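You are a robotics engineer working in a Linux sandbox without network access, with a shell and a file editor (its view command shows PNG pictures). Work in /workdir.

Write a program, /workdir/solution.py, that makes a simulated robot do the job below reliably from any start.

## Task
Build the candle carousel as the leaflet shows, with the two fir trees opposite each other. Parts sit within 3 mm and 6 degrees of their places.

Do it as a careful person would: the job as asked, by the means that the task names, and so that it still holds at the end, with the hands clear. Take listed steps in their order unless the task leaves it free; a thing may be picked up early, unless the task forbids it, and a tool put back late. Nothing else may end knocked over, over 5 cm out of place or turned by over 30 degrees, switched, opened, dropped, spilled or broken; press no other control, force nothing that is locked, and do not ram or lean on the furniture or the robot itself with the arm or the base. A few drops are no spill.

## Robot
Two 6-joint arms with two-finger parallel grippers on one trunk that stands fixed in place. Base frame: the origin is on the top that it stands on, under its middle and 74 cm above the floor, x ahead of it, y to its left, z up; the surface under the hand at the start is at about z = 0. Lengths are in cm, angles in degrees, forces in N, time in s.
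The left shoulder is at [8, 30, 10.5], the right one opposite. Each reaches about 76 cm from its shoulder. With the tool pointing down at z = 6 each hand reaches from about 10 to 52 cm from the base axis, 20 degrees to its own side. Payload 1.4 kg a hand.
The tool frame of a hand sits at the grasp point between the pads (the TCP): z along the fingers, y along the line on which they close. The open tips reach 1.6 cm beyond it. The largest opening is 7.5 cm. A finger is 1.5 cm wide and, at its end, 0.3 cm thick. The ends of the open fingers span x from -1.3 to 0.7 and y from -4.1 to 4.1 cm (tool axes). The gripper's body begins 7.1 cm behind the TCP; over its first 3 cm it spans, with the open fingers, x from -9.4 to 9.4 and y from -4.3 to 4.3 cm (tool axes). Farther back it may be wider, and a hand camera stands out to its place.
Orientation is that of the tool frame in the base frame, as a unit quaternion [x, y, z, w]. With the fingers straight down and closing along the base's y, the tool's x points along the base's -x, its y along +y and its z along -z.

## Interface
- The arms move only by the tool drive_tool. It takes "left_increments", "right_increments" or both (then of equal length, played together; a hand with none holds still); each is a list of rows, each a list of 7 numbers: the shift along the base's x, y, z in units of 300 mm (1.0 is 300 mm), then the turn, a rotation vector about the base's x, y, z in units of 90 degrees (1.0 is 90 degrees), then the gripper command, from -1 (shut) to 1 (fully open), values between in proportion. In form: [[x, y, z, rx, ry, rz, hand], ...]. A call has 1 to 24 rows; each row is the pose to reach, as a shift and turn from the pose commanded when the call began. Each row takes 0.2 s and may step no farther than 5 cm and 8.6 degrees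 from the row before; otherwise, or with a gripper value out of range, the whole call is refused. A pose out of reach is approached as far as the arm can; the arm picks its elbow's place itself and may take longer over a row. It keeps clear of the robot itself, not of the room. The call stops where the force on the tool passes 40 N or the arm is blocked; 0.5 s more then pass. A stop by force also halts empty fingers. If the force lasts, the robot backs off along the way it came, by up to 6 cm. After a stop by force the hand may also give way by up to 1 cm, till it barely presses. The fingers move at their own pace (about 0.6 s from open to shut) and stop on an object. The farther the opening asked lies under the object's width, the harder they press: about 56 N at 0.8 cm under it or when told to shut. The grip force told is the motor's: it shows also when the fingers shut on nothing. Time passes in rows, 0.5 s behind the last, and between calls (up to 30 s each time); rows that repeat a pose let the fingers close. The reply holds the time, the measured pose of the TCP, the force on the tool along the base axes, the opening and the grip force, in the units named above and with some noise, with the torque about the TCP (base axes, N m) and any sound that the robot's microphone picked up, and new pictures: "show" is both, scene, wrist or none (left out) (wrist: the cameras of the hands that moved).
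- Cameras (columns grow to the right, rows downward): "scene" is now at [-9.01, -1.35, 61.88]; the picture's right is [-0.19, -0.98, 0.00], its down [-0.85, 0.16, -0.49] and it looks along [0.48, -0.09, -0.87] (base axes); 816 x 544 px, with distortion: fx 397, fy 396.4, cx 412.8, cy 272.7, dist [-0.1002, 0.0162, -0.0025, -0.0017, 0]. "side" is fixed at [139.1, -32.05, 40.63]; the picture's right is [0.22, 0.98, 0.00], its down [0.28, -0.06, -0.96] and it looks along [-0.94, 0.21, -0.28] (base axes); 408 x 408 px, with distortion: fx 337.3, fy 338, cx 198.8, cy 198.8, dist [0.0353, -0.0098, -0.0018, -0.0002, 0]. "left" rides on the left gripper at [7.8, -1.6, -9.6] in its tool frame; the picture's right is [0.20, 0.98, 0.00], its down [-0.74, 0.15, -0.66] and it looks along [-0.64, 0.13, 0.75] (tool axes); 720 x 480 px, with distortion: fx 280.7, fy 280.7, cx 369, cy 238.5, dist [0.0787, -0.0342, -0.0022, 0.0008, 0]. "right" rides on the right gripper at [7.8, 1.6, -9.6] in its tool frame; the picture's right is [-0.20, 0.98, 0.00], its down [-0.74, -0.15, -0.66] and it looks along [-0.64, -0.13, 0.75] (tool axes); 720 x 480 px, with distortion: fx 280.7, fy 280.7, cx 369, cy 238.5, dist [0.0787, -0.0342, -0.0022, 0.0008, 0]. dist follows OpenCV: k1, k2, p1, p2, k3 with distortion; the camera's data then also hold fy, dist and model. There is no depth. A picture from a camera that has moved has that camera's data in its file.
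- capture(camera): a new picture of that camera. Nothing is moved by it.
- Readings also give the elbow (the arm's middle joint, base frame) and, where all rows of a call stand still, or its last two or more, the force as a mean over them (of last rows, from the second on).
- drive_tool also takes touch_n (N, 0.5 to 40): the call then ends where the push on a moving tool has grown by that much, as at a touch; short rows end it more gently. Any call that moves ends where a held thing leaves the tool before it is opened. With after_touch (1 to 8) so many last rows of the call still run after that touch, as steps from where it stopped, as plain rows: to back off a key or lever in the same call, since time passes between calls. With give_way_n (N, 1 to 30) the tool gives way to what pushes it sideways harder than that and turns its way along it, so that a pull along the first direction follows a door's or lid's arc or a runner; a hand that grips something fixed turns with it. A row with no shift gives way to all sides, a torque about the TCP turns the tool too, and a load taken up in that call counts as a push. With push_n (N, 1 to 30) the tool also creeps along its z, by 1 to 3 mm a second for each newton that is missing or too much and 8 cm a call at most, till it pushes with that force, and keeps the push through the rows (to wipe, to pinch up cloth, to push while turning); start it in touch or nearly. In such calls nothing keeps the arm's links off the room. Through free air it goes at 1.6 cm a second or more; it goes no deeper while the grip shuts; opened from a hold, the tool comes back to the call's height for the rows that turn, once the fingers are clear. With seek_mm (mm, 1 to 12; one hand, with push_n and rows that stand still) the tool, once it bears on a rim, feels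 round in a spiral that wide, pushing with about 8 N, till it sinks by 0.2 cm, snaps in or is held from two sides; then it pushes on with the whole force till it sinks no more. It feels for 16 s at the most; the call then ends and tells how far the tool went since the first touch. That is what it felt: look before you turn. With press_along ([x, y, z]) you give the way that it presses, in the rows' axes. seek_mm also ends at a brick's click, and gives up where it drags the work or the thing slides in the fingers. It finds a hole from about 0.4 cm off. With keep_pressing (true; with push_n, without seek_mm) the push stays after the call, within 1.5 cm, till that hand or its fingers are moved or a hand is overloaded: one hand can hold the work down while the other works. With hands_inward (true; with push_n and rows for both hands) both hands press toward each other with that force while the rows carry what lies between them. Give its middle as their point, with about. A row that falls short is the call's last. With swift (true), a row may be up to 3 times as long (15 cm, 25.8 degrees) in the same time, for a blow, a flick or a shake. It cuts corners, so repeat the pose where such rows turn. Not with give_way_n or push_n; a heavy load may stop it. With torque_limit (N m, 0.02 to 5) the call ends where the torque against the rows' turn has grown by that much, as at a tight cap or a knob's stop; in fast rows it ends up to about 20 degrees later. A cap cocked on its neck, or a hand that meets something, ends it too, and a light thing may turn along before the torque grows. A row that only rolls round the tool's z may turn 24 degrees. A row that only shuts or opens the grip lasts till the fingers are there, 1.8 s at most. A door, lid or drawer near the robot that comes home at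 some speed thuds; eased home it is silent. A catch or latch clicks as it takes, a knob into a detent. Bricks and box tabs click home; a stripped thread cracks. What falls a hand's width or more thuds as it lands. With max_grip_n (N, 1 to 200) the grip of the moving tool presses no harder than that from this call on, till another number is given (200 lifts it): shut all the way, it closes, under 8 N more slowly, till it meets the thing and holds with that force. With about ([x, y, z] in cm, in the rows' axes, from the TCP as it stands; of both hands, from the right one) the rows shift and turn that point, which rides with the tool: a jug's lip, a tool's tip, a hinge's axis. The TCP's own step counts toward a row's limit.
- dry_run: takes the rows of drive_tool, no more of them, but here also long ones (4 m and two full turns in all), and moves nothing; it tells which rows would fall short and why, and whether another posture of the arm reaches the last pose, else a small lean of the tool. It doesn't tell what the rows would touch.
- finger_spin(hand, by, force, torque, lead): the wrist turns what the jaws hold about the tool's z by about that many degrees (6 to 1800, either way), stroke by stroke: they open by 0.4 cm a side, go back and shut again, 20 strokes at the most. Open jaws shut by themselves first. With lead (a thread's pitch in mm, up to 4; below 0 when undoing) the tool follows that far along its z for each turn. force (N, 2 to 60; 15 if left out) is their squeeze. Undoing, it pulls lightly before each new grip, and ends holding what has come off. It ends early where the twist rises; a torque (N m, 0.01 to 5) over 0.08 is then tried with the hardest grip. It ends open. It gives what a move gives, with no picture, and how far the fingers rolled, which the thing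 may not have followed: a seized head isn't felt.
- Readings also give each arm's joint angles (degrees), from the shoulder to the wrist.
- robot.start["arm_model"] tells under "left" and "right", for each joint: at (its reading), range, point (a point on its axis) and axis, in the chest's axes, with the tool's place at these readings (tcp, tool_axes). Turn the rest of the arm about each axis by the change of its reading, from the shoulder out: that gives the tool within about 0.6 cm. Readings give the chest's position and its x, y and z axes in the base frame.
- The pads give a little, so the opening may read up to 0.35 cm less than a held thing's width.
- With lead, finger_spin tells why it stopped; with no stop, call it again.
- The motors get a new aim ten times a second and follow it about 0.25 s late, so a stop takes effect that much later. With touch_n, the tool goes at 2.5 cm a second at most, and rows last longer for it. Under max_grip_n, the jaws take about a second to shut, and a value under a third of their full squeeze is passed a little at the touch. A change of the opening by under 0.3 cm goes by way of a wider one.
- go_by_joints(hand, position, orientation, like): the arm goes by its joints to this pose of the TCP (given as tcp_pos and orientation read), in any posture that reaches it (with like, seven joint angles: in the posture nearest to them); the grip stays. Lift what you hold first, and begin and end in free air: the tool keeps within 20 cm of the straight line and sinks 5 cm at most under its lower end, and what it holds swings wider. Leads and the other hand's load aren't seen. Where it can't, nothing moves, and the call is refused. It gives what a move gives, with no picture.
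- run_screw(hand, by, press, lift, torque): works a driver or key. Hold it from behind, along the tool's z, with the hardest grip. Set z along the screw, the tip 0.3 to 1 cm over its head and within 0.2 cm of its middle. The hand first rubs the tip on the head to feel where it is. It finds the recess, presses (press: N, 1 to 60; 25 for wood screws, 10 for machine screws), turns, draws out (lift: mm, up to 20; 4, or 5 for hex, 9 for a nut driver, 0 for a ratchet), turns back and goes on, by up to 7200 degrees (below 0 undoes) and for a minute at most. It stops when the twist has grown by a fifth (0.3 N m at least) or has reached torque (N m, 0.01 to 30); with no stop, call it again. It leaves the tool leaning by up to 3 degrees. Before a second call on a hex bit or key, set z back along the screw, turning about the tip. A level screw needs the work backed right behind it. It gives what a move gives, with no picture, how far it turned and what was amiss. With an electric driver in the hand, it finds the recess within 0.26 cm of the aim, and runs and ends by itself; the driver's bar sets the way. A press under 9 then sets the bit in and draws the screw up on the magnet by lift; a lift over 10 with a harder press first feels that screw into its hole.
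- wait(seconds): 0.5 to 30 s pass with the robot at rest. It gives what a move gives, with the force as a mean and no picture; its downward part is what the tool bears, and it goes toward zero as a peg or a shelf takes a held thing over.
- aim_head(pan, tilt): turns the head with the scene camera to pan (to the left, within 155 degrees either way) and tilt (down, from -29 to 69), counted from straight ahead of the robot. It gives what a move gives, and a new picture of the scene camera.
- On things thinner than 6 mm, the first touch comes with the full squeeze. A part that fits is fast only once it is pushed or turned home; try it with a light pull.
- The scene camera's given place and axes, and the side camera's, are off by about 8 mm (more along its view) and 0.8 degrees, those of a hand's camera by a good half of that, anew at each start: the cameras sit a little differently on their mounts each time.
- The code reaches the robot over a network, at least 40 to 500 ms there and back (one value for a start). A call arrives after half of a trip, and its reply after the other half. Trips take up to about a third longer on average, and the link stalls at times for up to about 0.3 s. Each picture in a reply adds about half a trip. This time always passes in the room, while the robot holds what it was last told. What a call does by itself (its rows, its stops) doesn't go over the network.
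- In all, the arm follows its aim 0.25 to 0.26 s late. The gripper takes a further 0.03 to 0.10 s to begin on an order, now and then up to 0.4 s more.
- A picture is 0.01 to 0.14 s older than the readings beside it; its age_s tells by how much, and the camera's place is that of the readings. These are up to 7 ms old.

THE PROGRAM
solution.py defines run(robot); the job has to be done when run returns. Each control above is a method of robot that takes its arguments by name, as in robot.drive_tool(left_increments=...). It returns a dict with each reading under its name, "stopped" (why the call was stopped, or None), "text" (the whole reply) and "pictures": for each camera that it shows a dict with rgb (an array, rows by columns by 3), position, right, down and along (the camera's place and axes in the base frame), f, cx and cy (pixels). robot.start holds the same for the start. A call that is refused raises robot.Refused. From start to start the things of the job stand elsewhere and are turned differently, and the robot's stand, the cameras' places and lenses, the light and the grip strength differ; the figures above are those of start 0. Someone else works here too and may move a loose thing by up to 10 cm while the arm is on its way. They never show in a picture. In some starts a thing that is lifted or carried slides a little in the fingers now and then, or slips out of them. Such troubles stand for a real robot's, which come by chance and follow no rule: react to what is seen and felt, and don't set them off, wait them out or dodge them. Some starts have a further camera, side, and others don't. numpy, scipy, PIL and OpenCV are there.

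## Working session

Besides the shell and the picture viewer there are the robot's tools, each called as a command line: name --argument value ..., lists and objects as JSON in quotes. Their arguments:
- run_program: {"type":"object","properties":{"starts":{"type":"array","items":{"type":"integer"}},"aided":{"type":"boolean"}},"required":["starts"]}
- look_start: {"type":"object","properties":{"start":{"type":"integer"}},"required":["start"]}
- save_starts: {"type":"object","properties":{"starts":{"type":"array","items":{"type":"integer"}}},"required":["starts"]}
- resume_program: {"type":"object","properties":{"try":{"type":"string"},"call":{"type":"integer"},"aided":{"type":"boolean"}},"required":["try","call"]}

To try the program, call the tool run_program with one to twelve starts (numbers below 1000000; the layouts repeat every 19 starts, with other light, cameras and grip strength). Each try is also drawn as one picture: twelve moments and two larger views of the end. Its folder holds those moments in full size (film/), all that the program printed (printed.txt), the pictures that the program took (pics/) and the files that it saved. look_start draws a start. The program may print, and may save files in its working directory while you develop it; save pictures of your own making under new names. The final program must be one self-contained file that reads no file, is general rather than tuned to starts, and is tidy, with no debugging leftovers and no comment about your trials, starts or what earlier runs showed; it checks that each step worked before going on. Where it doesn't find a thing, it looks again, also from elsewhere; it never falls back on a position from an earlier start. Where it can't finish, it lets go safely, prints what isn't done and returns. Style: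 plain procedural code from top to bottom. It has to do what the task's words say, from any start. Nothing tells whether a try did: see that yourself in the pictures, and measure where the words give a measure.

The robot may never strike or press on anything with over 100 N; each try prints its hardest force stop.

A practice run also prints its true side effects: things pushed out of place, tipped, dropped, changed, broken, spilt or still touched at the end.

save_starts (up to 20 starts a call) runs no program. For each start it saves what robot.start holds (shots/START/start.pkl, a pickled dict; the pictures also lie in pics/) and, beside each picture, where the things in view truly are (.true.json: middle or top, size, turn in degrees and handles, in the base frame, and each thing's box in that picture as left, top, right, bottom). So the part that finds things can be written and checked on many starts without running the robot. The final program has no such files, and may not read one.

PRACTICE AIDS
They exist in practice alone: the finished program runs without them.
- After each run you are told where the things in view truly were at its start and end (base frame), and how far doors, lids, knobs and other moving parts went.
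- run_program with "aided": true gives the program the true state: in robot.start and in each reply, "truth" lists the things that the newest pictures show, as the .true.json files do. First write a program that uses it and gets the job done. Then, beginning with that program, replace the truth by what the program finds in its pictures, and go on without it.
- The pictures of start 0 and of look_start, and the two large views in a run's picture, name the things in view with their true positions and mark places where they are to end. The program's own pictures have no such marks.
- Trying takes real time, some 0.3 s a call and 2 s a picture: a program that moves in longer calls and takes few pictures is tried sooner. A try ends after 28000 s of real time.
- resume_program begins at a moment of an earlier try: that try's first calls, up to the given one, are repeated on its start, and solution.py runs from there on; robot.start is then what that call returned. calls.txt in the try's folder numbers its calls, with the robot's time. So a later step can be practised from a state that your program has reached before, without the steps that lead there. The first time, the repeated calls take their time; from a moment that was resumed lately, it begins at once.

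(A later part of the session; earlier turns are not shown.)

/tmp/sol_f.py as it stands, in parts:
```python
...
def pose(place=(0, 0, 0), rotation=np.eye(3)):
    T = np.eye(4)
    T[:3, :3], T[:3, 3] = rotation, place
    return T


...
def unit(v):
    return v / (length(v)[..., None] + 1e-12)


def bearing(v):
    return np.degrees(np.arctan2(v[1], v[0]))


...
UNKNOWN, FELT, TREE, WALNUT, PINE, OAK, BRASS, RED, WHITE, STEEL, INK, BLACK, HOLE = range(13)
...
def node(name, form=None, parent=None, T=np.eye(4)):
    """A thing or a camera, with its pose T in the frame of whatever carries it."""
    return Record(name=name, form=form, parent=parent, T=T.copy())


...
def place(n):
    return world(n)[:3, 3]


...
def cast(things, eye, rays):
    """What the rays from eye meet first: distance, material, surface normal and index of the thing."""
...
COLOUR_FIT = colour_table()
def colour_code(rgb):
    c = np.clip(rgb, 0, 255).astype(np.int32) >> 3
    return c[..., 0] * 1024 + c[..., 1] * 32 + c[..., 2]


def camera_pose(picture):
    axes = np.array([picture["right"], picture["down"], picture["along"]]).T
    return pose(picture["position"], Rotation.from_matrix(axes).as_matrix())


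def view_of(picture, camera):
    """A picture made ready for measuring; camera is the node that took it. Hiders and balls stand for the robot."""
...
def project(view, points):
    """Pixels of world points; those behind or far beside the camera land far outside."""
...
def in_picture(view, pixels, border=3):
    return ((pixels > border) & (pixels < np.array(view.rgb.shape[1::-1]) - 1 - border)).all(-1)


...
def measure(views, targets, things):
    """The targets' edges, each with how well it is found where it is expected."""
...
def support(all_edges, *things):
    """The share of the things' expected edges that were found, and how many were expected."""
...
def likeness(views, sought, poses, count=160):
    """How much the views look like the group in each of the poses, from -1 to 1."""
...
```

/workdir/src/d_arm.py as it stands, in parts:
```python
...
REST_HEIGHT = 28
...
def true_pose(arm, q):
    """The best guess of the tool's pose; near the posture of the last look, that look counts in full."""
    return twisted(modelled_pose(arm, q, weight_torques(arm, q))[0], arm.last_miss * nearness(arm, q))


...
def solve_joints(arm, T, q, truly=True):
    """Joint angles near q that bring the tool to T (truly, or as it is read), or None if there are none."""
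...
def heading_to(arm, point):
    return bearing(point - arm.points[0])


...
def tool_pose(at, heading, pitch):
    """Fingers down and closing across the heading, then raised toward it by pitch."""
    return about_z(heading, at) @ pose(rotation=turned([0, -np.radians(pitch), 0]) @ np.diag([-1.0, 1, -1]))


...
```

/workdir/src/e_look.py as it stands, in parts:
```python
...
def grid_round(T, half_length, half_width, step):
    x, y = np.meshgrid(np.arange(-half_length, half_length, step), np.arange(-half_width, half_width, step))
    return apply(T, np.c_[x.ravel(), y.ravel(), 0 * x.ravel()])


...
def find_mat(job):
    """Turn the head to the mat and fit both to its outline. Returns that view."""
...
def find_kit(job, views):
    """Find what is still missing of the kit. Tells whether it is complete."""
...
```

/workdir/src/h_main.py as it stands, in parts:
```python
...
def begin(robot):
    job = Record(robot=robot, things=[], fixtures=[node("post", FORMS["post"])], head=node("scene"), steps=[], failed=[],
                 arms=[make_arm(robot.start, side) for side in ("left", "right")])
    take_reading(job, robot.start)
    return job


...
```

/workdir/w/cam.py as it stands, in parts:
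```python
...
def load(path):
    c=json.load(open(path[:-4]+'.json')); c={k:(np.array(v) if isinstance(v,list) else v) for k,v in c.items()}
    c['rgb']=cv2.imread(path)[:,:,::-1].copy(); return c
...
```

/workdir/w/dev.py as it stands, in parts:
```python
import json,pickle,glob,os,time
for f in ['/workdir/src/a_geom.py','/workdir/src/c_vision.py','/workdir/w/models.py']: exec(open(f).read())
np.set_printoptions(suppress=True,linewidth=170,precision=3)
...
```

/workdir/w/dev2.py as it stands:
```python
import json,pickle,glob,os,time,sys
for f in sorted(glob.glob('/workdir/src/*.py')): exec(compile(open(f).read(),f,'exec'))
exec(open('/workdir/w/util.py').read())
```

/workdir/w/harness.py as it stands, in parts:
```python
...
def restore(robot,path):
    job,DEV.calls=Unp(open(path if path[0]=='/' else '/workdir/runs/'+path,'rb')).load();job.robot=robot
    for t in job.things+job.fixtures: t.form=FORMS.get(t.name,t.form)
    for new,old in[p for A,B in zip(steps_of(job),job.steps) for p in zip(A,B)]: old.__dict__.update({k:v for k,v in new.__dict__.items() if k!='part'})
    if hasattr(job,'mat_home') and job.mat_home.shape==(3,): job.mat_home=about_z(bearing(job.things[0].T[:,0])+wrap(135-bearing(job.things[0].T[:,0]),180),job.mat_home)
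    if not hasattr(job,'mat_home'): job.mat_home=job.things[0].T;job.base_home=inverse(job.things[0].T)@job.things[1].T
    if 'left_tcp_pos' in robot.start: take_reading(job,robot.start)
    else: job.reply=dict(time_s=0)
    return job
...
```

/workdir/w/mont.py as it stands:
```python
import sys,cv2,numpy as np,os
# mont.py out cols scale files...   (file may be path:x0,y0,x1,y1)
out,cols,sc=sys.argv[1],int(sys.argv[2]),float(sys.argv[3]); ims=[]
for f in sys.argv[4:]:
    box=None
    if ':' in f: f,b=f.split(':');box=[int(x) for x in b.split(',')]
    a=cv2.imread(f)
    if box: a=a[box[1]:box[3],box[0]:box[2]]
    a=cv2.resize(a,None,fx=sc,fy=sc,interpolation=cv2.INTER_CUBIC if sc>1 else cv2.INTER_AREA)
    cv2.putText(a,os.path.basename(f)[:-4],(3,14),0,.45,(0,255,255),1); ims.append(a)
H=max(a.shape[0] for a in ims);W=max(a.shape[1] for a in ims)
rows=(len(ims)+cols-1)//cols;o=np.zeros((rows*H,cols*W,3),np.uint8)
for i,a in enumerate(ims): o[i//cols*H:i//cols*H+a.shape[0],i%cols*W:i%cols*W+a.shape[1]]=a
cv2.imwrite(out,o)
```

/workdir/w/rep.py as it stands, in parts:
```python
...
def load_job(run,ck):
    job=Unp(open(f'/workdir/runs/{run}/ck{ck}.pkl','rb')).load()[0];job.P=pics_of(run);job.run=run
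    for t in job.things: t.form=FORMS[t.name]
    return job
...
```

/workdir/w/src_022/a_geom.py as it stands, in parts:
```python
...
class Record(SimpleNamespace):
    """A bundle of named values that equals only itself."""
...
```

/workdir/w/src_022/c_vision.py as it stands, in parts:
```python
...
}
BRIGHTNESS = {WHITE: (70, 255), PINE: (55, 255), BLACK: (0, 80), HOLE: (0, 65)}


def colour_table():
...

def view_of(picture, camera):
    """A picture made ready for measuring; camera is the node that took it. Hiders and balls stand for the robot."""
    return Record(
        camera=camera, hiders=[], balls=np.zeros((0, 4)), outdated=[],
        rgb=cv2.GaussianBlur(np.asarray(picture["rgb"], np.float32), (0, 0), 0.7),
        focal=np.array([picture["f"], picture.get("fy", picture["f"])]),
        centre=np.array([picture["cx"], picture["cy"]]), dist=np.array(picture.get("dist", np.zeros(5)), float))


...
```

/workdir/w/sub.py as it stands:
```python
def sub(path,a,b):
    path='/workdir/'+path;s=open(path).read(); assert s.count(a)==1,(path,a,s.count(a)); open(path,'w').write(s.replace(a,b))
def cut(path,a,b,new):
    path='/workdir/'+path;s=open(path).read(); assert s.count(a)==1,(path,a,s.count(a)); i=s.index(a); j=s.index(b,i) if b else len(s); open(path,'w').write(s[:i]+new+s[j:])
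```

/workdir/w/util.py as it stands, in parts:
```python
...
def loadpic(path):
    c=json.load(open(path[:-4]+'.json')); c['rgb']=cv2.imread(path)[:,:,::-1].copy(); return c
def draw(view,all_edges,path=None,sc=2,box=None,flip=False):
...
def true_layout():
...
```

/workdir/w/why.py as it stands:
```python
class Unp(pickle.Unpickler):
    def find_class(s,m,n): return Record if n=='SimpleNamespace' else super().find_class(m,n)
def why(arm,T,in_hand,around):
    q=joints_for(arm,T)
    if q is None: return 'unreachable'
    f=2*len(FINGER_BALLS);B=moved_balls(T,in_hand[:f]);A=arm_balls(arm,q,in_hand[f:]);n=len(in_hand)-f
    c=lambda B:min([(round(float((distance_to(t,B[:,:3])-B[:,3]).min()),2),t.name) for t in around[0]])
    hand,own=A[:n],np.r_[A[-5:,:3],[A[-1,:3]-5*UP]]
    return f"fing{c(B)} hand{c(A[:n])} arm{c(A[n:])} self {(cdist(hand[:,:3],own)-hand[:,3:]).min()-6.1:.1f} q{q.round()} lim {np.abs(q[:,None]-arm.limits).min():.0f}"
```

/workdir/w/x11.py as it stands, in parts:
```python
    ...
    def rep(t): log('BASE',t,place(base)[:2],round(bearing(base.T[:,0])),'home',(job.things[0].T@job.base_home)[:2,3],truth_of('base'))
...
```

```bash
cd /workdir; export OMP_NUM_THREADS=1; cat > w/t203.py <<'E'
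exec(open('/workdir/w/rep.py').read())
import sys
run=sys.argv[1];st=pickle.load(open('shots/3/start.pkl','rb'))
class R:
    start=st;n=2
    def aim_head(s,**k):
        s.n+=1;print('aim',k);return dict(pictures=dict(scene=loadpic(f'runs/{run}/pics/{s.n:03d}_scene.png')))
job=begin(R())
for arm in job.arms:
    T=tool_pose(place(arm.hand)*[1,1,0]+[0,0,REST_HEIGHT],heading_to(arm,place(arm.hand)),35);arm.q=solve_joints(arm,T,arm.q,False);arm.hand.T=true_pose(arm,arm.q)
_fit=fit;k=[0]
def fit(views,targets,*a):
    E=_fit(views,targets,*a)
    if targets[0].name=='mat':
        k[0]+=1;print('mat',targets[0].T[:3,3],round(bearing(targets[0].T[:,0])),support(E,targets[0]));draw(views[0],E,f'w/mat{k[0]}.jpg')
    return E
_bc=best_candidate
def best_candidate(views,sought,found):
    L=likeness(views,sought,np.array([c.things[0].T for c in found]))
    print(sought.things[-1].name,[(place(c.things[0])[:2].round(1).tolist(),round(float(l),2),round(float(c.share),2)) for c,l in sorted(zip(found,L),key=lambda p:-p[0].share-p[1])[:3]]);return _bc(views,sought,found)
v=find_mat(job);print(find_kit(job,[v]));draw(v,measure([v],job.things,job.things),'w/b.jpg')
E
python3 w/t203.py 025_start203
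```

```text
aim {'pan': 0.0, 'tilt': 55.0}
aim {'pan': 14.611979556601833, 'tilt': 66.97828985269395}
mat [40.16  2.62  0.7 ] 156 (np.float64(0.09896306446016091), np.float64(808.0))
mat [40.16  2.48  0.7 ] 156 (np.float64(0.09664317094536082), np.float64(811.0))
aim {'pan': 40.0, 'tilt': 55.0}
aim {'pan': -0.5699304148655745, 'tilt': 48.51108552113154}
mat [40.48  5.14  0.7 ] 112 (np.float64(0.11780557952522375), np.float64(566.0))
mat [40.5   5.13  0.7 ] 112 (np.float64(0.1190527495731566), np.float64(564.0))
aim {'pan': -40.0, 'tilt': 55.0}
aim {'pan': 11.453829421160366, 'tilt': 50.87797448367884}
mat [29.27  5.18  0.7 ] 135 (np.float64(0.39803504318013444), np.float64(631.0))
mat [29.25  5.17  0.7 ] 135 (np.float64(0.40717895435703033), np.float64(625.0))
base [([41.4, -11.0], 0.51, 0.49), ([41.4, -11.0], 0.51, 0.49), ([41.4, -11.0], 0.5, 0.49)]
turntable [([23.6, -4.0], 0.46, 0.51), ([20.3, 28.6], 0.37, 0.05), ([22.3, 31.0], 0.36, 0.06)]
vane [([66.2, -13.6], 0.32, 0.42), ([63.8, -14.3], 0.25, 0.18), ([61.2, -8.7], 0.16, 0.26)]
vane [([66.2, -13.6], 0.32, 0.42), ([63.8, -14.3], 0.25, 0.18), ([61.2, -8.7], 0.16, 0.26)]
crossbar [([24.6, 7.7], 0.37, 0.5), ([62.9, -12.6], 0.33, 0.22), ([62.9, -10.8], 0.29, 0.2)]
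hub [([59.5, -8.4], 0.5, 0.51), ([59.5, -8.4], 0.49, 0.46), ([58.0, -8.2], 0.33, 0.27)]
candle [([29.0, 23.0], 0.51, 0.62), ([33.0, 19.2], 0.51, 0.57), ([36.9, 15.3], 0.5, 0.57)]
candle [([33.0, 19.2], 0.51, 0.57), ([36.9, 15.3], 0.5, 0.57), ([40.8, 11.4], 0.46, 0.53)]
candle [([36.9, 15.3], 0.49, 0.57), ([40.8, 11.4], 0.46, 0.53), ([15.8, 1.6], 0.4, 0.26)]
candle [([40.8, 11.4], 0.46, 0.53), ([15.8, 1.6], 0.4, 0.26), ([11.5, 5.9], 0.37, 0.28)]
pillar [([15.7, 1.7], 0.52, 0.48), ([11.4, 5.9], 0.51, 0.48), ([16.7, 1.7], 0.31, 0.28)]
pillar [([11.4, 5.9], 0.51, 0.48), ([50.0, -24.7], 0.14, 0.22), ([8.3, 5.1], 0.22, 0.12)]
toadstool [([23.8, 17.7], 0.56, 0.58), ([27.9, 13.9], 0.26, 0.17), ([31.6, 9.9], 0.27, 0.15)]
snowman [([27.8, 13.8], 0.39, 0.48), ([3.9, 29.3], 0.25, 0.21), ([4.3, 18.3], 0.24, 0.13)]
tree [([31.6, 9.9], 0.37, 0.5), ([35.6, 6.1], 0.29, 0.51), ([33.9, 10.0], 0.16, 0.07)]
tree [([35.6, 6.1], 0.29, 0.51), ([41.4, 5.9], 0.18, 0.0), ([27.0, -11.9], 0.14, 0.03)]
False
```

```bash
cd /workdir; export OMP_NUM_THREADS=1; cat > w/tcol.py <<'E'
exec(open('/workdir/w/rep.py').read())
files=sorted(glob.glob('shots/*/pics/*scene.png'))+sorted(glob.glob('runs/025*/pics/000_scene.png'))
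ims=[]
for f in files:
    p=loadpic(f);cam=node('c',None,None,camera_pose(p));v=view_of(p,cam);L=true_layout();mat=L[0]
    P=grid_round(mat.T,34,13,0.7);px=project(v,P);ok=in_picture(v,px);rays=unit(P-place(cam));far,stuff=cast(L,place(cam),rays)[:2]
    c=v.rgb[px[ok&(stuff==FELT),1].astype(int),px[ok&(stuff==FELT),0].astype(int)];c=c[(c[:,1]>1.15*c[:,0])]
    T=grid_round(pose((15,-14,0)),4,4,.5);px=project(v,T);ok=in_picture(v,px);w=np.median(v.rgb[px[ok,1].astype(int),px[ok,0].astype(int)],0)
    fit_=COLOUR_FIT[FELT,colour_code(c)];m=np.median(c,0)
    print(f.split('/')[1][-8:].rjust(8),'felt',m.round(),(m/m[1]).round(2),'fit',np.percentile(fit_,[10,50]).round(2),'white',w.round(),(w/w[1]).round(2),'bal',((m/m[1])/(w/w[1])).round(2))
E
python3 w/tcol.py
```

```text
       0 felt [50. 81. 70.] [0.62 1.   0.87] fit [0.87 0.96] white [178. 186. 195.] [0.96 1.   1.05] bal [0.64 1.   0.83]
       1 felt [50. 80. 69.] [0.63 1.   0.87] fit [0.86 0.96] white [187. 193. 203.] [0.97 1.   1.05] bal [0.65 1.   0.83]
      10 felt [49. 80. 70.] [0.61 1.   0.88] fit [0.79 0.87] white [176. 185. 196.] [0.95 1.   1.06] bal [0.64 1.   0.83]
     100 felt [36. 59. 50.] [0.62 1.   0.85] fit [0.83 0.96] white [143. 146. 151.] [0.98 1.   1.03] bal [0.63 1.   0.82]
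    1001 felt [50. 83. 72.] [0.6  1.   0.86] fit [0.79 0.91] white [171. 182. 193.] [0.94 1.   1.06] bal [0.65 1.   0.82]
      11 felt [52. 82. 71.] [0.63 1.   0.87] fit [0.86 0.96] white [190. 196. 207.] [0.97 1.   1.05] bal [0.65 1.   0.83]
      12 felt [52. 81. 69.] [0.63 1.   0.85] fit [0.87 0.96] white [179. 181. 186.] [0.99 1.   1.03] bal [0.64 1.   0.83]
      13 felt [47. 74. 63.] [0.63 1.   0.85] fit [0.87 0.96] white [170. 172. 177.] [0.99 1.   1.03] bal [0.64 1.   0.82]
      14 felt [50. 83. 71.] [0.61 1.   0.86] fit [0.83 0.96] white [190. 198. 206.] [0.96 1.   1.04] bal [0.64 1.   0.83]
      15 felt [44. 79. 74.] [0.55 1.   0.94] fit [0.4 0.7] white [166. 189. 211.] [0.87 1.   1.12] bal [0.63 1.   0.84]
      16 felt [48. 77. 68.] [0.62 1.   0.88] fit [0.83 0.88] white [182. 187. 199.] [0.98 1.   1.06] bal [0.64 1.   0.83]
      17 felt [52. 82. 72.] [0.63 1.   0.88] fit [0.8  0.88] white [194. 200. 211.] [0.97 1.   1.06] bal [0.65 1.   0.83]
      18 felt [53. 84. 70.] [0.63 1.   0.83] fit [0.87 0.99] white [195. 200. 203.] [0.97 1.   1.02] bal [0.65 1.   0.82]
       2 felt [47. 82. 72.] [0.57 1.   0.87] fit [0.75 0.87] white [172. 190. 204.] [0.9  1.   1.07] bal [0.63 1.   0.82]
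       3 felt [46. 73. 62.] [0.63 1.   0.85] fit [0.84 0.96] white [170. 173. 179.] [0.99 1.   1.04] bal [0.64 1.   0.82]
       4 felt [48. 75. 65.] [0.64 1.   0.86] fit [0.87 0.96] white [177. 178. 187.] [0.99 1.   1.05] bal [0.65 1.   0.83]
       5 felt [52. 86. 74.] [0.6  1.   0.85] fit [0.79 0.96] white [182. 193. 202.] [0.94 1.   1.05] bal [0.63 1.   0.82]
   54321 felt [43. 70. 59.] [0.62 1.   0.84] fit [0.87 0.96] white [152. 156. 160.] [0.97 1.   1.03] bal [0.63 1.   0.82]
       6 felt [50. 75. 62.] [0.66 1.   0.83] fit [0.84 0.96] white [177. 174. 177.] [1.01 1.   1.02] bal [0.65 1.   0.82]
       7 felt [43. 74. 65.] [0.58 1.   0.88] fit [0.75 0.87] white [165. 180. 192.] [0.91 1.   1.06] bal [0.63 1.   0.83]
  777777 felt [49. 77. 66.] [0.63 1.   0.85] fit [0.87 0.96] white [174. 176. 182.] [0.99 1.   1.03] bal [0.64 1.   0.82]
       8 felt [47. 78. 68.] [0.61 1.   0.87] fit [0.77 0.88] white [180. 188. 198.] [0.96 1.   1.05] bal [0.63 1.   0.83]
       9 felt [49. 79. 67.] [0.63 1.   0.85] fit [0.87 0.96] white [180. 185. 192.] [0.98 1.   1.04] bal [0.64 1.   0.82]
start201 felt [47. 77. 63.] [0.62 1.   0.83] fit [0.87 0.99] white [174. 180. 182.] [0.96 1.   1.01] bal [0.64 1.   0.82]
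start202 felt [55. 87. 74.] [0.64 1.   0.85] fit [0.87 0.99] white [196. 198. 203.] [0.99 1.   1.02] bal [0.64 1.   0.83]
start203 felt [47. 84. 81.] [0.56 1.   0.96] fit [0.4  0.63] white [169. 191. 217.] [0.88 1.   1.13] bal [0.63 1.   0.85]
start204 felt [51. 81. 69.] [0.63 1.   0.85] fit [0.87 0.96] white [186. 190. 197.] [0.98 1.   1.04] bal [0.65 1.   0.83]
start205 felt [47. 75. 64.] [0.62 1.   0.86] fit [0.87 0.96] white [175. 180. 187.] [0.97 1.   1.04] bal [0.64 1.   0.82]
start206 felt [47. 74. 63.] [0.64 1.   0.86] fit [0.87 0.96] white [174. 175. 183.] [0.99 1.   1.04] bal [0.64 1.   0.82]
start207 felt [41. 67. 58.] [0.6  1.   0.87] fit [0.86 0.96] white [157. 164. 173.] [0.96 1.   1.06] bal [0.63 1.   0.82]
start210 felt [52. 86. 77.] [0.61 1.   0.9 ] fit [0.73 0.87] white [185. 195. 210.] [0.95 1.   1.08] bal [0.64 1.   0.84]
```

```bash
cd /workdir; export OMP_NUM_THREADS=1; cat > w/tcol2.py <<'E'
exec(open('/workdir/w/rep.py').read())
def white(rgb):
    px=rgb[::4,::4].reshape(-1,3).astype(float);w=np.ones(3)
    for tol in(0.2,0.08,0.04):
        r=px/px.mean(1,keepdims=True).clip(1);ok=(np.abs(r/w-1).max(1)<tol)&(px.max(1)<245)&(px.mean(1)>np.percentile(px.mean(1),70))
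        w=np.median(r[ok],0)
    return w/w[1],ok.mean()
D=sorted(glob.glob('shots/*/pics'))+sorted(glob.glob('runs/025*/pics'))
W={}
for d in D:
    s=d.split('/')[1][-8:].rjust(8)
    for cam in('scene','left','right'):
        p=loadpic(sorted(glob.glob(d+f'/*{cam}.png'))[0]);w,n=white(p['rgb']);W.setdefault(cam,[]).append(w)
        c=p['rgb'].reshape(-1,3).astype(float);c=c[(c[:,1]>1.3*c[:,0])&(c[:,1]>30)&(c[:,1]>c[:,2])];m=np.median(c,0) if len(c)>500 else np.ones(3)
        s+=f' | {w[0]:.2f} {w[2]:.2f} n{n:.2f} felt/w {m[0]/m[1]/w[0]:.2f} {m[2]/m[1]/w[2]:.2f}'
    print(s)
for k in W: print(k,np.mean(W[k],0),np.std(W[k],0))
E
python3 w/tcol2.py; python3 w/mont.py w/a.png 4 0.4 shots/{0,5,15,12}/pics/*left.png shots/{0,5,15,12}/pics/*right.png
```

```text
       0 | 0.96 1.05 n0.26 felt/w 0.62 0.81 | 1.08 0.98 n0.17 felt/w 0.61 0.89 | 0.99 1.05 n0.23 felt/w 0.65 0.86
       1 | 0.97 1.05 n0.27 felt/w 0.65 0.83 | 1.19 0.93 n0.16 felt/w 0.60 0.87 | 0.95 1.06 n0.20 felt/w 0.65 0.86
      10 | 0.96 1.06 n0.26 felt/w 0.63 0.82 | 1.10 1.01 n0.16 felt/w 0.60 0.89 | 1.03 1.00 n0.23 felt/w 0.65 0.86
     100 | 0.98 1.04 n0.28 felt/w 0.60 0.79 | 1.11 0.99 n0.17 felt/w 0.59 0.88 | 0.99 1.02 n0.24 felt/w 0.65 0.85
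    1001 | 0.94 1.06 n0.27 felt/w 0.64 0.81 | 1.08 0.99 n0.17 felt/w 0.61 0.88 | 0.98 0.99 n0.22 felt/w 0.67 0.86
      11 | 0.97 1.06 n0.29 felt/w 0.63 0.82 | 1.10 0.99 n0.17 felt/w 0.61 0.88 | 0.97 1.04 n0.22 felt/w 0.66 0.86
      12 | 0.99 1.03 n0.26 felt/w 0.62 0.81 | 1.02 1.02 n0.17 felt/w 0.59 0.88 | 0.96 1.05 n0.19 felt/w 0.65 0.86
      13 | 0.99 1.03 n0.23 felt/w 0.63 0.82 | 1.03 1.00 n0.17 felt/w 0.60 0.89 | 0.97 1.04 n0.22 felt/w 0.65 0.85
      14 | 0.96 1.03 n0.24 felt/w 0.63 0.83 | 1.12 0.97 n0.17 felt/w 0.58 0.88 | 0.99 1.01 n0.20 felt/w 0.65 0.86
      15 | 0.88 1.12 n0.28 felt/w 0.62 0.84 | 1.06 1.02 n0.18 felt/w 0.60 0.89 | 0.98 1.04 n0.24 felt/w 0.66 0.87
      16 | 0.98 1.06 n0.25 felt/w 0.63 0.82 | 1.06 1.05 n0.16 felt/w 0.59 0.89 | 0.96 1.06 n0.24 felt/w 0.63 0.86
      17 | 0.98 1.06 n0.27 felt/w 0.63 0.83 | 1.07 1.03 n0.17 felt/w 0.60 0.89 | 0.98 1.04 n0.23 felt/w 0.66 0.87
      18 | 0.98 1.02 n0.28 felt/w 0.64 0.81 | 1.09 1.00 n0.16 felt/w 0.61 0.88 | 0.96 1.03 n0.17 felt/w 0.66 0.86
       2 | 0.91 1.07 n0.27 felt/w 0.62 0.81 | 1.10 0.97 n0.17 felt/w 0.62 0.88 | 0.99 1.00 n0.22 felt/w 0.67 0.86
       3 | 0.99 1.04 n0.26 felt/w 0.61 0.81 | 1.09 1.00 n0.17 felt/w 0.60 0.88 | 0.97 1.03 n0.24 felt/w 0.64 0.85
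       4 | 0.99 1.05 n0.29 felt/w 0.64 0.82 | 1.11 1.00 n0.18 felt/w 0.61 0.89 | 1.00 1.03 n0.21 felt/w 0.66 0.86
       5 | 0.95 1.05 n0.28 felt/w 0.62 0.80 | 1.03 1.00 n0.16 felt/w 0.60 0.88 | 0.98 1.01 n0.22 felt/w 0.64 0.86
   54321 | 0.98 1.03 n0.27 felt/w 0.62 0.81 | 1.11 0.95 n0.17 felt/w 0.60 0.88 | 1.03 0.96 n0.22 felt/w 0.66 0.86
       6 | 1.02 1.02 n0.26 felt/w 0.65 0.82 | 1.08 0.99 n0.17 felt/w 0.60 0.88 | 0.99 1.02 n0.19 felt/w 0.66 0.86
       7 | 0.92 1.06 n0.29 felt/w 0.63 0.83 | 1.08 1.00 n0.17 felt/w 0.58 0.88 | 0.98 1.04 n0.20 felt/w 0.65 0.86
  777777 | 0.99 1.04 n0.27 felt/w 0.63 0.82 | 1.10 0.98 n0.17 felt/w 0.60 0.88 | 0.98 1.03 n0.18 felt/w 0.66 0.86
       8 | 0.96 1.06 n0.26 felt/w 0.61 0.82 | 1.10 0.98 n0.16 felt/w 0.59 0.89 | 1.00 1.05 n0.23 felt/w 0.65 0.86
       9 | 0.98 1.04 n0.26 felt/w 0.64 0.83 | 1.07 1.01 n0.16 felt/w 0.59 0.89 | 0.96 1.05 n0.21 felt/w 0.65 0.85
start201 | 0.97 1.01 n0.28 felt/w 0.64 0.81 | 1.10 0.98 n0.16 felt/w 0.59 0.88 | 1.00 1.00 n0.24 felt/w 0.64 0.85
start202 | 0.99 1.02 n0.24 felt/w 0.64 0.82 | 1.07 1.01 n0.16 felt/w 0.61 0.90 | 0.98 1.04 n0.22 felt/w 0.66 0.87
start203 | 0.89 1.13 n0.25 felt/w 0.60 0.81 | 1.04 1.03 n0.16 felt/w 0.57 0.88 | 0.96 1.05 n0.21 felt/w 0.63 0.87
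start204 | 0.98 1.04 n0.29 felt/w 0.63 0.80 | 1.09 0.99 n0.16 felt/w 0.61 0.88 | 0.99 1.01 n0.21 felt/w 0.66 0.85
start205 | 0.98 1.04 n0.27 felt/w 0.62 0.81 | 1.07 0.98 n0.15 felt/w 0.59 0.88 | 0.98 1.04 n0.26 felt/w 0.64 0.86
start206 | 1.00 1.04 n0.27 felt/w 0.64 0.82 | 1.05 1.00 n0.17 felt/w 0.60 0.89 | 0.97 1.04 n0.23 felt/w 0.66 0.86
start207 | 0.96 1.06 n0.26 felt/w 0.61 0.81 | 1.05 1.02 n0.19 felt/w 0.60 0.90 | 0.98 1.03 n0.25 felt/w 0.65 0.86
start210 | 0.95 1.08 n0.27 felt/w 0.63 0.83 | 1.07 1.03 n0.18 felt/w 0.62 0.90 | 1.00 1.09 n0.12 felt/w 0.66 0.88
scene [0.97 1.   1.05] [0.03 0.   0.03]
left [1.08 1.   1.  ] [0.03 0.   0.02]
right [0.98 1.   1.03] [0.02 0.   0.02]
```

View /workdir/w/a.png

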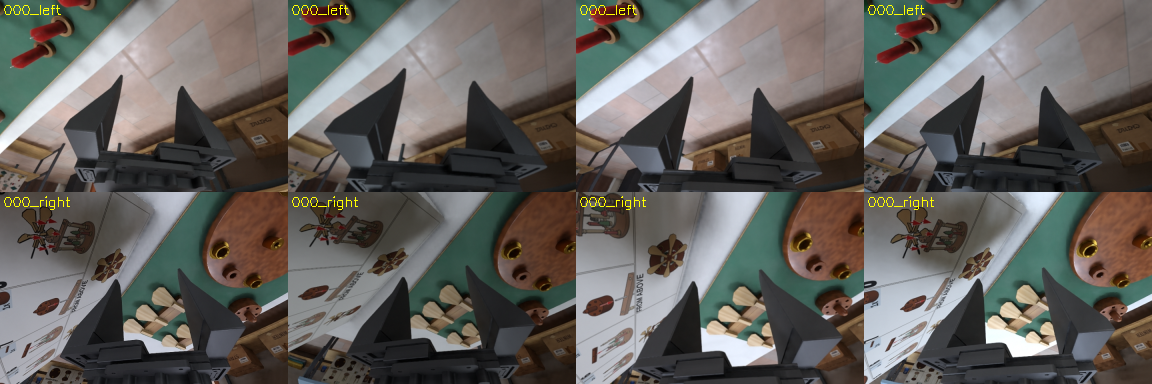

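```bash
cd /workdir; export OMP_NUM_THREADS=1; cat > w/tcol3.py <<'E'
exec(open('/workdir/w/rep.py').read())
def white_of(rgb):
    rgb=cv2.GaussianBlur(rgb.astype(np.float32),(0,0),.7)
    red, green, blue = rgb.transpose(2, 0, 1)
    felt = cv2.erode(((green > 1.25 * red) & (green > 0.95 * blue) & (green > 30)).astype(np.uint8), np.ones((5, 5)))
    if felt.sum()<2000: return np.full(3,np.nan),0
    pale = (np.ptp(rgb, axis=2) < 0.3 * green) & (rgb.max(2) < 245) & (green > 1.6 * np.median(green[felt > 0]))
    beside = rgb[pale & (cv2.dilate(felt, np.ones((41, 41))) > 0)]
    w=np.median(beside/beside[:,1:2],0) if len(beside)>500 else np.full(3,np.nan)
    return w,len(beside)
D=sorted(glob.glob('shots/*/pics'))+sorted(glob.glob('runs/025*/pics'))
W={}
for d in D:
    s=d.split('/')[1][-8:].rjust(8)
    for cam in('scene','left','right'):
        p=loadpic(sorted(glob.glob(d+f'/*{cam}.png'))[0]);w,n=white_of(p['rgb']);W.setdefault(cam,[]).append(w)
        s+=f' | {w[0]:.2f} {w[2]:.2f} n{n}'
    if np.isnan(W['left'][-1][0]+W['right'][-1][0]) or d[6:8] in('1/','15') or '203' in d: print(s)
for k in W: print(k,np.nanmean(W[k],0),np.nanstd(W[k],0))
for cam in('scene','left','right'):
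    F=sorted(glob.glob(f'runs/021_start3/pics/*{cam}.png'));A=np.array([white_of(loadpic(f)['rgb'])[0] for f in F[::max(1,len(F)//25)]]);print(cam,A[:,0],A[:,2],sep='\n')
E
python3 w/tcol3.py
```

```text
       1 | 0.97 1.04 n22234 | 1.07 0.97 n6710 | 0.94 1.07 n10184
      15 | 0.88 1.11 n24045 | 0.95 1.06 n4177 | 0.98 1.05 n9149
start203 | 0.89 1.13 n19648 | 0.94 1.07 n5357 | 0.95 1.06 n10797
scene [0.97 1.   1.04] [0.03 0.   0.03]
left [0.98 1.   1.04] [0.03 0.   0.03]
right [0.99 1.   1.02] [0.03 0.   0.05]
scene
[0.99 0.99 0.99 0.99 0.99 0.99 0.99 0.99 1.   0.99 1.   0.99 1.   1.   0.99 0.99 1.   0.99 1.   0.99 1.   0.99 1.   0.99 0.99 0.99 0.99 0.99 0.99 0.99 0.99 0.99 0.99
 0.99 0.99 0.99 0.99 0.99 0.99 0.99 0.99 0.99 1.   0.99 0.99]
[1.03 1.03 1.03 1.03 1.03 1.03 1.03 1.03 1.03 1.03 1.03 1.03 1.03 1.03 1.03 1.03 1.03 1.03 1.03 1.03 1.03 1.03 1.03 1.03 1.03 1.03 1.03 1.03 1.03 1.03 1.03 1.03 1.03
 1.03 1.03 1.03 1.03 1.03 1.03 1.03 1.03 1.03 1.03 1.03 1.03]
left
[0.98 0.98 0.98 0.98 0.99 0.99 0.99 0.99 0.98 0.98 0.98 0.99 0.98 0.98 0.99 0.98  nan  nan 0.98 1.01 1.03 1.01 1.1  0.98 0.98 0.98 0.98]
[1.04 1.04 1.04 1.04 0.98 1.03 1.03 1.03 1.03 1.04 1.04 1.02 1.03 1.03 1.03 1.04  nan  nan 1.04 1.01 0.99 1.01 0.85 1.04 1.04 1.04 1.04]
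right
[0.96 0.97 1.01 0.96 0.96 1.06 1.06 0.97 1.09 1.07 1.06 1.08 1.06 1.06 1.06 0.97 0.97 0.98 0.97 0.97 0.98 1.07 0.96 0.96 0.96 0.96]
[1.04 1.02 0.99 1.04 1.04 0.92 0.92 1.03 0.85 0.91 0.93 0.91 0.92 0.9  0.93 1.04 1.03 1.02 1.04 1.04 1.02 0.89 1.04 1.04 1.04 1.04]
```

```bash
cd /workdir; export OMP_NUM_THREADS=1; grep -n "camera" src/d_arm.py src/a_geom.py | head -20; grep -n "^def node" -A6 src/a_geom.py; python3 - <<'E'
exec(open('/workdir/w/sub.py').read())
sub('src/c_vision.py','''def view_of(picture, camera):
    """A picture made ready for measuring; camera is the node that took it. Hiders and balls stand for the robot."""
    return Record(
        camera=camera, hiders=[], balls=np.zeros((0, 4)), outdated=[],
        rgb=cv2.GaussianBlur(np.asarray(picture["rgb"], np.float32), (0, 0), 0.7),
''','''def colour_cast(rgb):
    """How a picture is tinted, judged by the white table just beside the felt. None if it shows too little of that."""
    red, green, blue = rgb.transpose(2, 0, 1)
    felt = cv2.erode(((green > 1.25 * red) & (green > 0.9 * blue) & (green > 30)).astype(np.uint8), np.ones((5, 5)))
    if felt.sum() < 2000:
        return None
    pale = (np.ptp(rgb, axis=2) < 0.35 * green) & (rgb.max(2) < 245) & (green > 1.6 * np.median(green[felt > 0]))
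    beside = rgb[pale & (cv2.dilate(felt, np.ones((41, 41))) > 0)]
    if len(beside) < 3000:
        return None
    # Pale wood is the yellower part of these pixels.
    blueness = beside[:, 2] / beside[:, 0]
    table = beside[np.abs(blueness - np.percentile(blueness, 75)) < 0.05]
    return np.median(table / table[:, 1:2], axis=0) / TABLE_TINT


def view_of(picture, camera):
    """A picture made ready for measuring; camera is the node that took it. Hiders and balls stand for the robot."""
    rgb = cv2.GaussianBlur(np.asarray(picture["rgb"], np.float32), (0, 0), 0.7)
    if camera.cast is None:
        camera.cast = colour_cast(rgb)
    return Record(
        camera=camera, hiders=[], balls=np.zeros((0, 4)), outdated=[], rgb=rgb if camera.cast is None else rgb / camera.cast,
''')
sub('src/c_vision.py','''HOLE: (0, 65)}
''','''HOLE: (0, 65)}
TABLE_TINT = np.float32([0.975, 1, 1.035])
''')
E
```

```text
src/d_arm.py:37:    arm.camera = node(side, None, arm.hand, inverse(read) @ camera_pose(start["pictures"][side]))
src/d_arm.py:188:    """Balls that stand for the gripper, its camera and a load (form and pose), in the tool frame."""
src/d_arm.py:189:    lens = arm.camera.T[:3, 3] * [0, 1, 0] + [8.5, 0, -10.45]
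src/a_geom.py:118:    """A thing or a camera, with its pose T in the frame of whatever carries it."""
117:def node(name, form=None, parent=None, T=np.eye(4)):
118-    """A thing or a camera, with its pose T in the frame of whatever carries it."""
119-    return Record(name=name, form=form, parent=parent, T=T.copy())
120-
121-
122-def world(n):
123-    return n.T if n.parent is None else world(n.parent) @ n.T
```

```bash
cd /workdir; export OMP_NUM_THREADS=1; sed -i 's/camera\.cast/camera.tint/g; s/colour_cast/tint_of/g' src/c_vision.py; python3 - <<'E'
exec(open('/workdir/w/sub.py').read())
sub('src/a_geom.py','''    """A thing or a camera, with its pose T in the frame of whatever carries it."""
    return Record(name=name, form=form, parent=parent, T=T.copy())''','''    """A thing or a camera, with its pose T in the frame of whatever carries it. Only a camera has a tint."""
    return Record(name=name, form=form, parent=parent, T=T.copy(), tint=None)''')
sub('w/harness.py',"    for t in job.things+job.fixtures: t.form","    for c in[job.head]+[a.camera for a in job.arms]: c.tint=getattr(c,'tint',None)\n    for t in job.things+job.fixtures: t.form")
sub('w/rep.py',"    for t in job.things: t.form","    for c in[job.head]+[a.camera for a in job.arms]: c.tint=getattr(c,'tint',np.ones(3,np.float32))\n    for t in job.things: t.form")
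E
cat > w/tcol4.py <<'E'
exec(open('/workdir/w/rep.py').read())
for cam in('scene','left','right'):
    A=[]
    for d in sorted(glob.glob('shots/*/pics'))+sorted(glob.glob('runs/025*/pics')):
        c=node('c');v=view_of(loadpic(sorted(glob.glob(d+f'/*{cam}.png'))[0]),c)
        x=v.rgb.reshape(-1,3);x=x[(x[:,1]>1.3*x[:,0])&(x[:,1]>30)&(x[:,1]>x[:,2])];m=np.median(x/x[:,1:2],0)
        A.append([np.nan]*4 if c.tint is None else [c.tint[0],c.tint[2],m[0],m[2]])
    A=np.array(A);print(cam,v.rgb.dtype,'none',np.isnan(A[:,0]).sum(),'mean',np.nanmean(A,0),'min',np.nanmin(A,0),'max',np.nanmax(A,0))
E
python3 w/tcol4.py; python3 w/t203.py 025_start203 | cut -c1-150
```

```text
scene float32 none 0 mean [0.99 1.01 0.62 0.86] min [0.9  0.97 0.6  0.85] max [1.04 1.09 0.63 0.88]
left float32 none 1 mean [1.   1.   0.65 0.88] min [0.95 0.94 0.62 0.86] max [1.1  1.06 0.66 0.89]
right float32 none 0 mean [1.   1.01 0.65 0.88] min [0.96 0.94 0.63 0.87] max [1.04 1.07 0.66 0.89]
aim {'pan': 0.0, 'tilt': 55.0}
aim {'pan': -9.316792173407059, 'tilt': 51.238403256331765}
mat [42.63 -7.86  0.7 ] 135 (np.float64(0.6980324653135684), np.float64(817.0))
mat [42.63 -7.86  0.7 ] 135 (np.float64(0.6970945914803136), np.float64(817.0))
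base [([40.5, -10.1], 0.63, 0.57), ([40.5, -10.1], 0.63, 0.58), ([40.5, -10.1], 0.63, 0.57)]
turntable [([22.7, -3.1], 0.72, 0.6), ([22.7, -3.1], 0.71, 0.6), ([65.0, -19.5], 0.42, 0.12)]
vane [([60.1, -27.9], 0.71, 0.66), ([60.1, -27.9], 0.71, 0.66), ([60.1, -27.9], 0.71, 0.66)]
vane [([70.4, -17.6], 0.68, 0.67), ([70.4, -17.5], 0.67, 0.67), ([70.4, -17.6], 0.67, 0.66)]
crossbar [([23.8, 8.5], 0.52, 0.58), ([23.8, 8.5], 0.53, 0.58), ([62.5, -11.1], 0.36, 0.21)]
hub [([58.6, -7.5], 0.76, 0.65), ([57.1, -7.4], 0.52, 0.33), ([58.6, -6.4], 0.45, 0.24)]
candle [([28.2, 23.8], 0.68, 0.7), ([32.2, 19.9], 0.66, 0.65), ([36.1, 16.1], 0.65, 0.65)]
candle [([32.2, 19.9], 0.66, 0.65), ([36.1, 16.1], 0.65, 0.65), ([40.0, 12.2], 0.63, 0.65)]
candle [([36.1, 16.1], 0.65, 0.65), ([40.0, 12.2], 0.63, 0.65), ([10.7, 6.7], 0.63, 0.35)]
candle [([40.0, 12.2], 0.63, 0.65), ([10.7, 6.7], 0.63, 0.35), ([15.0, 2.5], 0.6, 0.31)]
pillar [([10.6, 6.7], 0.69, 0.58), ([10.6, 6.6], 0.69, 0.57), ([14.9, 2.4], 0.69, 0.54)]
pillar [([14.9, 2.4], 0.69, 0.54), ([15.7, 2.5], 0.52, 0.38), ([12.5, 2.4], 0.33, 0.2)]
toadstool [([23.1, 18.5], 0.72, 0.67), ([26.8, 14.6], 0.44, 0.23), ([30.8, 10.7], 0.36, 0.17)]
snowman [([27.0, 14.6], 0.67, 0.61), ([30.7, 10.7], 0.34, 0.23), ([34.7, 6.9], 0.31, 0.22)]
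tree [([30.8, 10.8], 0.59, 0.63), ([34.8, 6.9], 0.55, 0.65), ([27.3, 14.7], 0.31, 0.62)]
tree [([34.8, 6.9], 0.55, 0.65), ([27.3, 14.7], 0.31, 0.62), ([15.0, 7.6], 0.26, 0.65)]
True
```

```bash
cd /workdir; export OMP_NUM_THREADS=1; for r in $(ls runs); do if sed -n 3,4p runs/$r/calls.txt 2>/dev/null | grep -c aim_head | grep -q 2 && [ -f runs/$r/pics/004_scene.png ]; then echo $r; fi; done | xargs -P4 -I{} sh -c 'echo {} $(python3 w/t203.py {} 2>&1 | grep "^mat\|True\|False\|Error" | tail -2 | sed "s/np.float64//g" | cut -c1-60)'; nproc
```

```text
019_start2 FileNotFoundError: [Errno 2] No such file or directory: 'run
020_start14 FileNotFoundError: [Errno 2] No such file or directory: 'run
020_start12 mat [42.5 -6.47 0.7 ] 135 ((0.6828904663929597), (797.0)) True
019_start15 mat [44.49 -8.73 0.7 ] 135 ((0.7088077163727816), (927.0)) True
020_start0 mat [43.34 -7.64 0.7 ] 135 ((0.6818947488401758), (797.0)) True
020_start17 mat [43.4 -7.15 0.7 ] 135 ((0.6909609810918792), (792.0)) True
020_start9 FileNotFoundError: [Errno 2] No such file or directory: 'run
020_start3 mat [43.11 -8.79 0.7 ] 134 ((0.6491237239073978), (762.0)) True
020_start6 mat [42.82 -6.99 0.7 ] 135 ((0.6452789490095796), (782.0)) True
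020_start18 mat [43.58 -8.2 0.7 ] 135 ((0.7149122833675671), (937.0)) True
021_start17 mat [43.44 -7.15 0.7 ] 135 ((0.6746749012987123), (797.0)) True
022_start14 FileNotFoundError: [Errno 2] No such file or directory: 'run
022_start12 mat [42.5 -6.46 0.7 ] 135 ((0.7045465362123715), (797.0)) True
021_start3 mat [43.09 -8.78 0.7 ] 134 ((0.643263950907005), (762.0)) True
025_start201 FileNotFoundError: [Errno 2] No such file or directory: 'run
022_start18 mat [43.59 -8.19 0.7 ] 135 ((0.7131419244518972), (937.0)) True
022_start5 mat [44.34 -6.87 0.7 ] 135 ((0.6993275860821384), (837.0)) True
025_start204 FileNotFoundError: [Errno 2] No such file or directory: 'run
025_start203 mat [42.63 -7.86 0.7 ] 135 ((0.6970945914803136), (817.0)) True
025_start202 mat [42.99 -7.93 0.7 ] 135 ((0.7072526860617975), (962.0)) True
025_start205 mat [44.81 -6.98 0.7 ] 136 ((0.6721297471699907), (762.0)) True
025_start206 mat [44.32 -7.56 0.7 ] 135 ((0.701481937653697), (847.0)) True
025_start207 mat [42.87 -8.57 0.7 ] 134 ((0.6779766567326615), (817.0)) True
025_start210 mat [41.84 -8.03 0.7 ] 135 ((0.7037621246809379), (897.0)) True
1
```

```bash
cd /workdir; export OMP_NUM_THREADS=1; ls runs/025_start201/pics | grep png | head -8 | tr '\n' ' '; sed -i "s/start=st;n=2/start=st;n=2-(not os.path.exists(f'runs\/{run}\/pics\/000_side.png'))/" w/t203.py; for r in 019_start2 020_start14 020_start9 025_start201 025_start204; do echo $r; done | xargs -P4 -I{} sh -c 'echo {} $(python3 w/t203.py {} 2>&1 | grep "^mat\|True\|False\|Error" | tail -2 | sed "s/np.float64//g" | cut -c1-60)'
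```

```text
000_left.png 000_right.png 000_scene.png 000_side.png 004_scene.png 005_scene.png 008_scene.png 009_left.png 019_start2 FileNotFoundError: [Errno 2] No such file or directory: 'run
020_start9 FileNotFoundError: [Errno 2] No such file or directory: 'run
025_start201 FileNotFoundError: [Errno 2] No such file or directory: 'run
020_start14 FileNotFoundError: [Errno 2] No such file or directory: 'run
025_start204 FileNotFoundError: [Errno 2] No such file or directory: 'run
```

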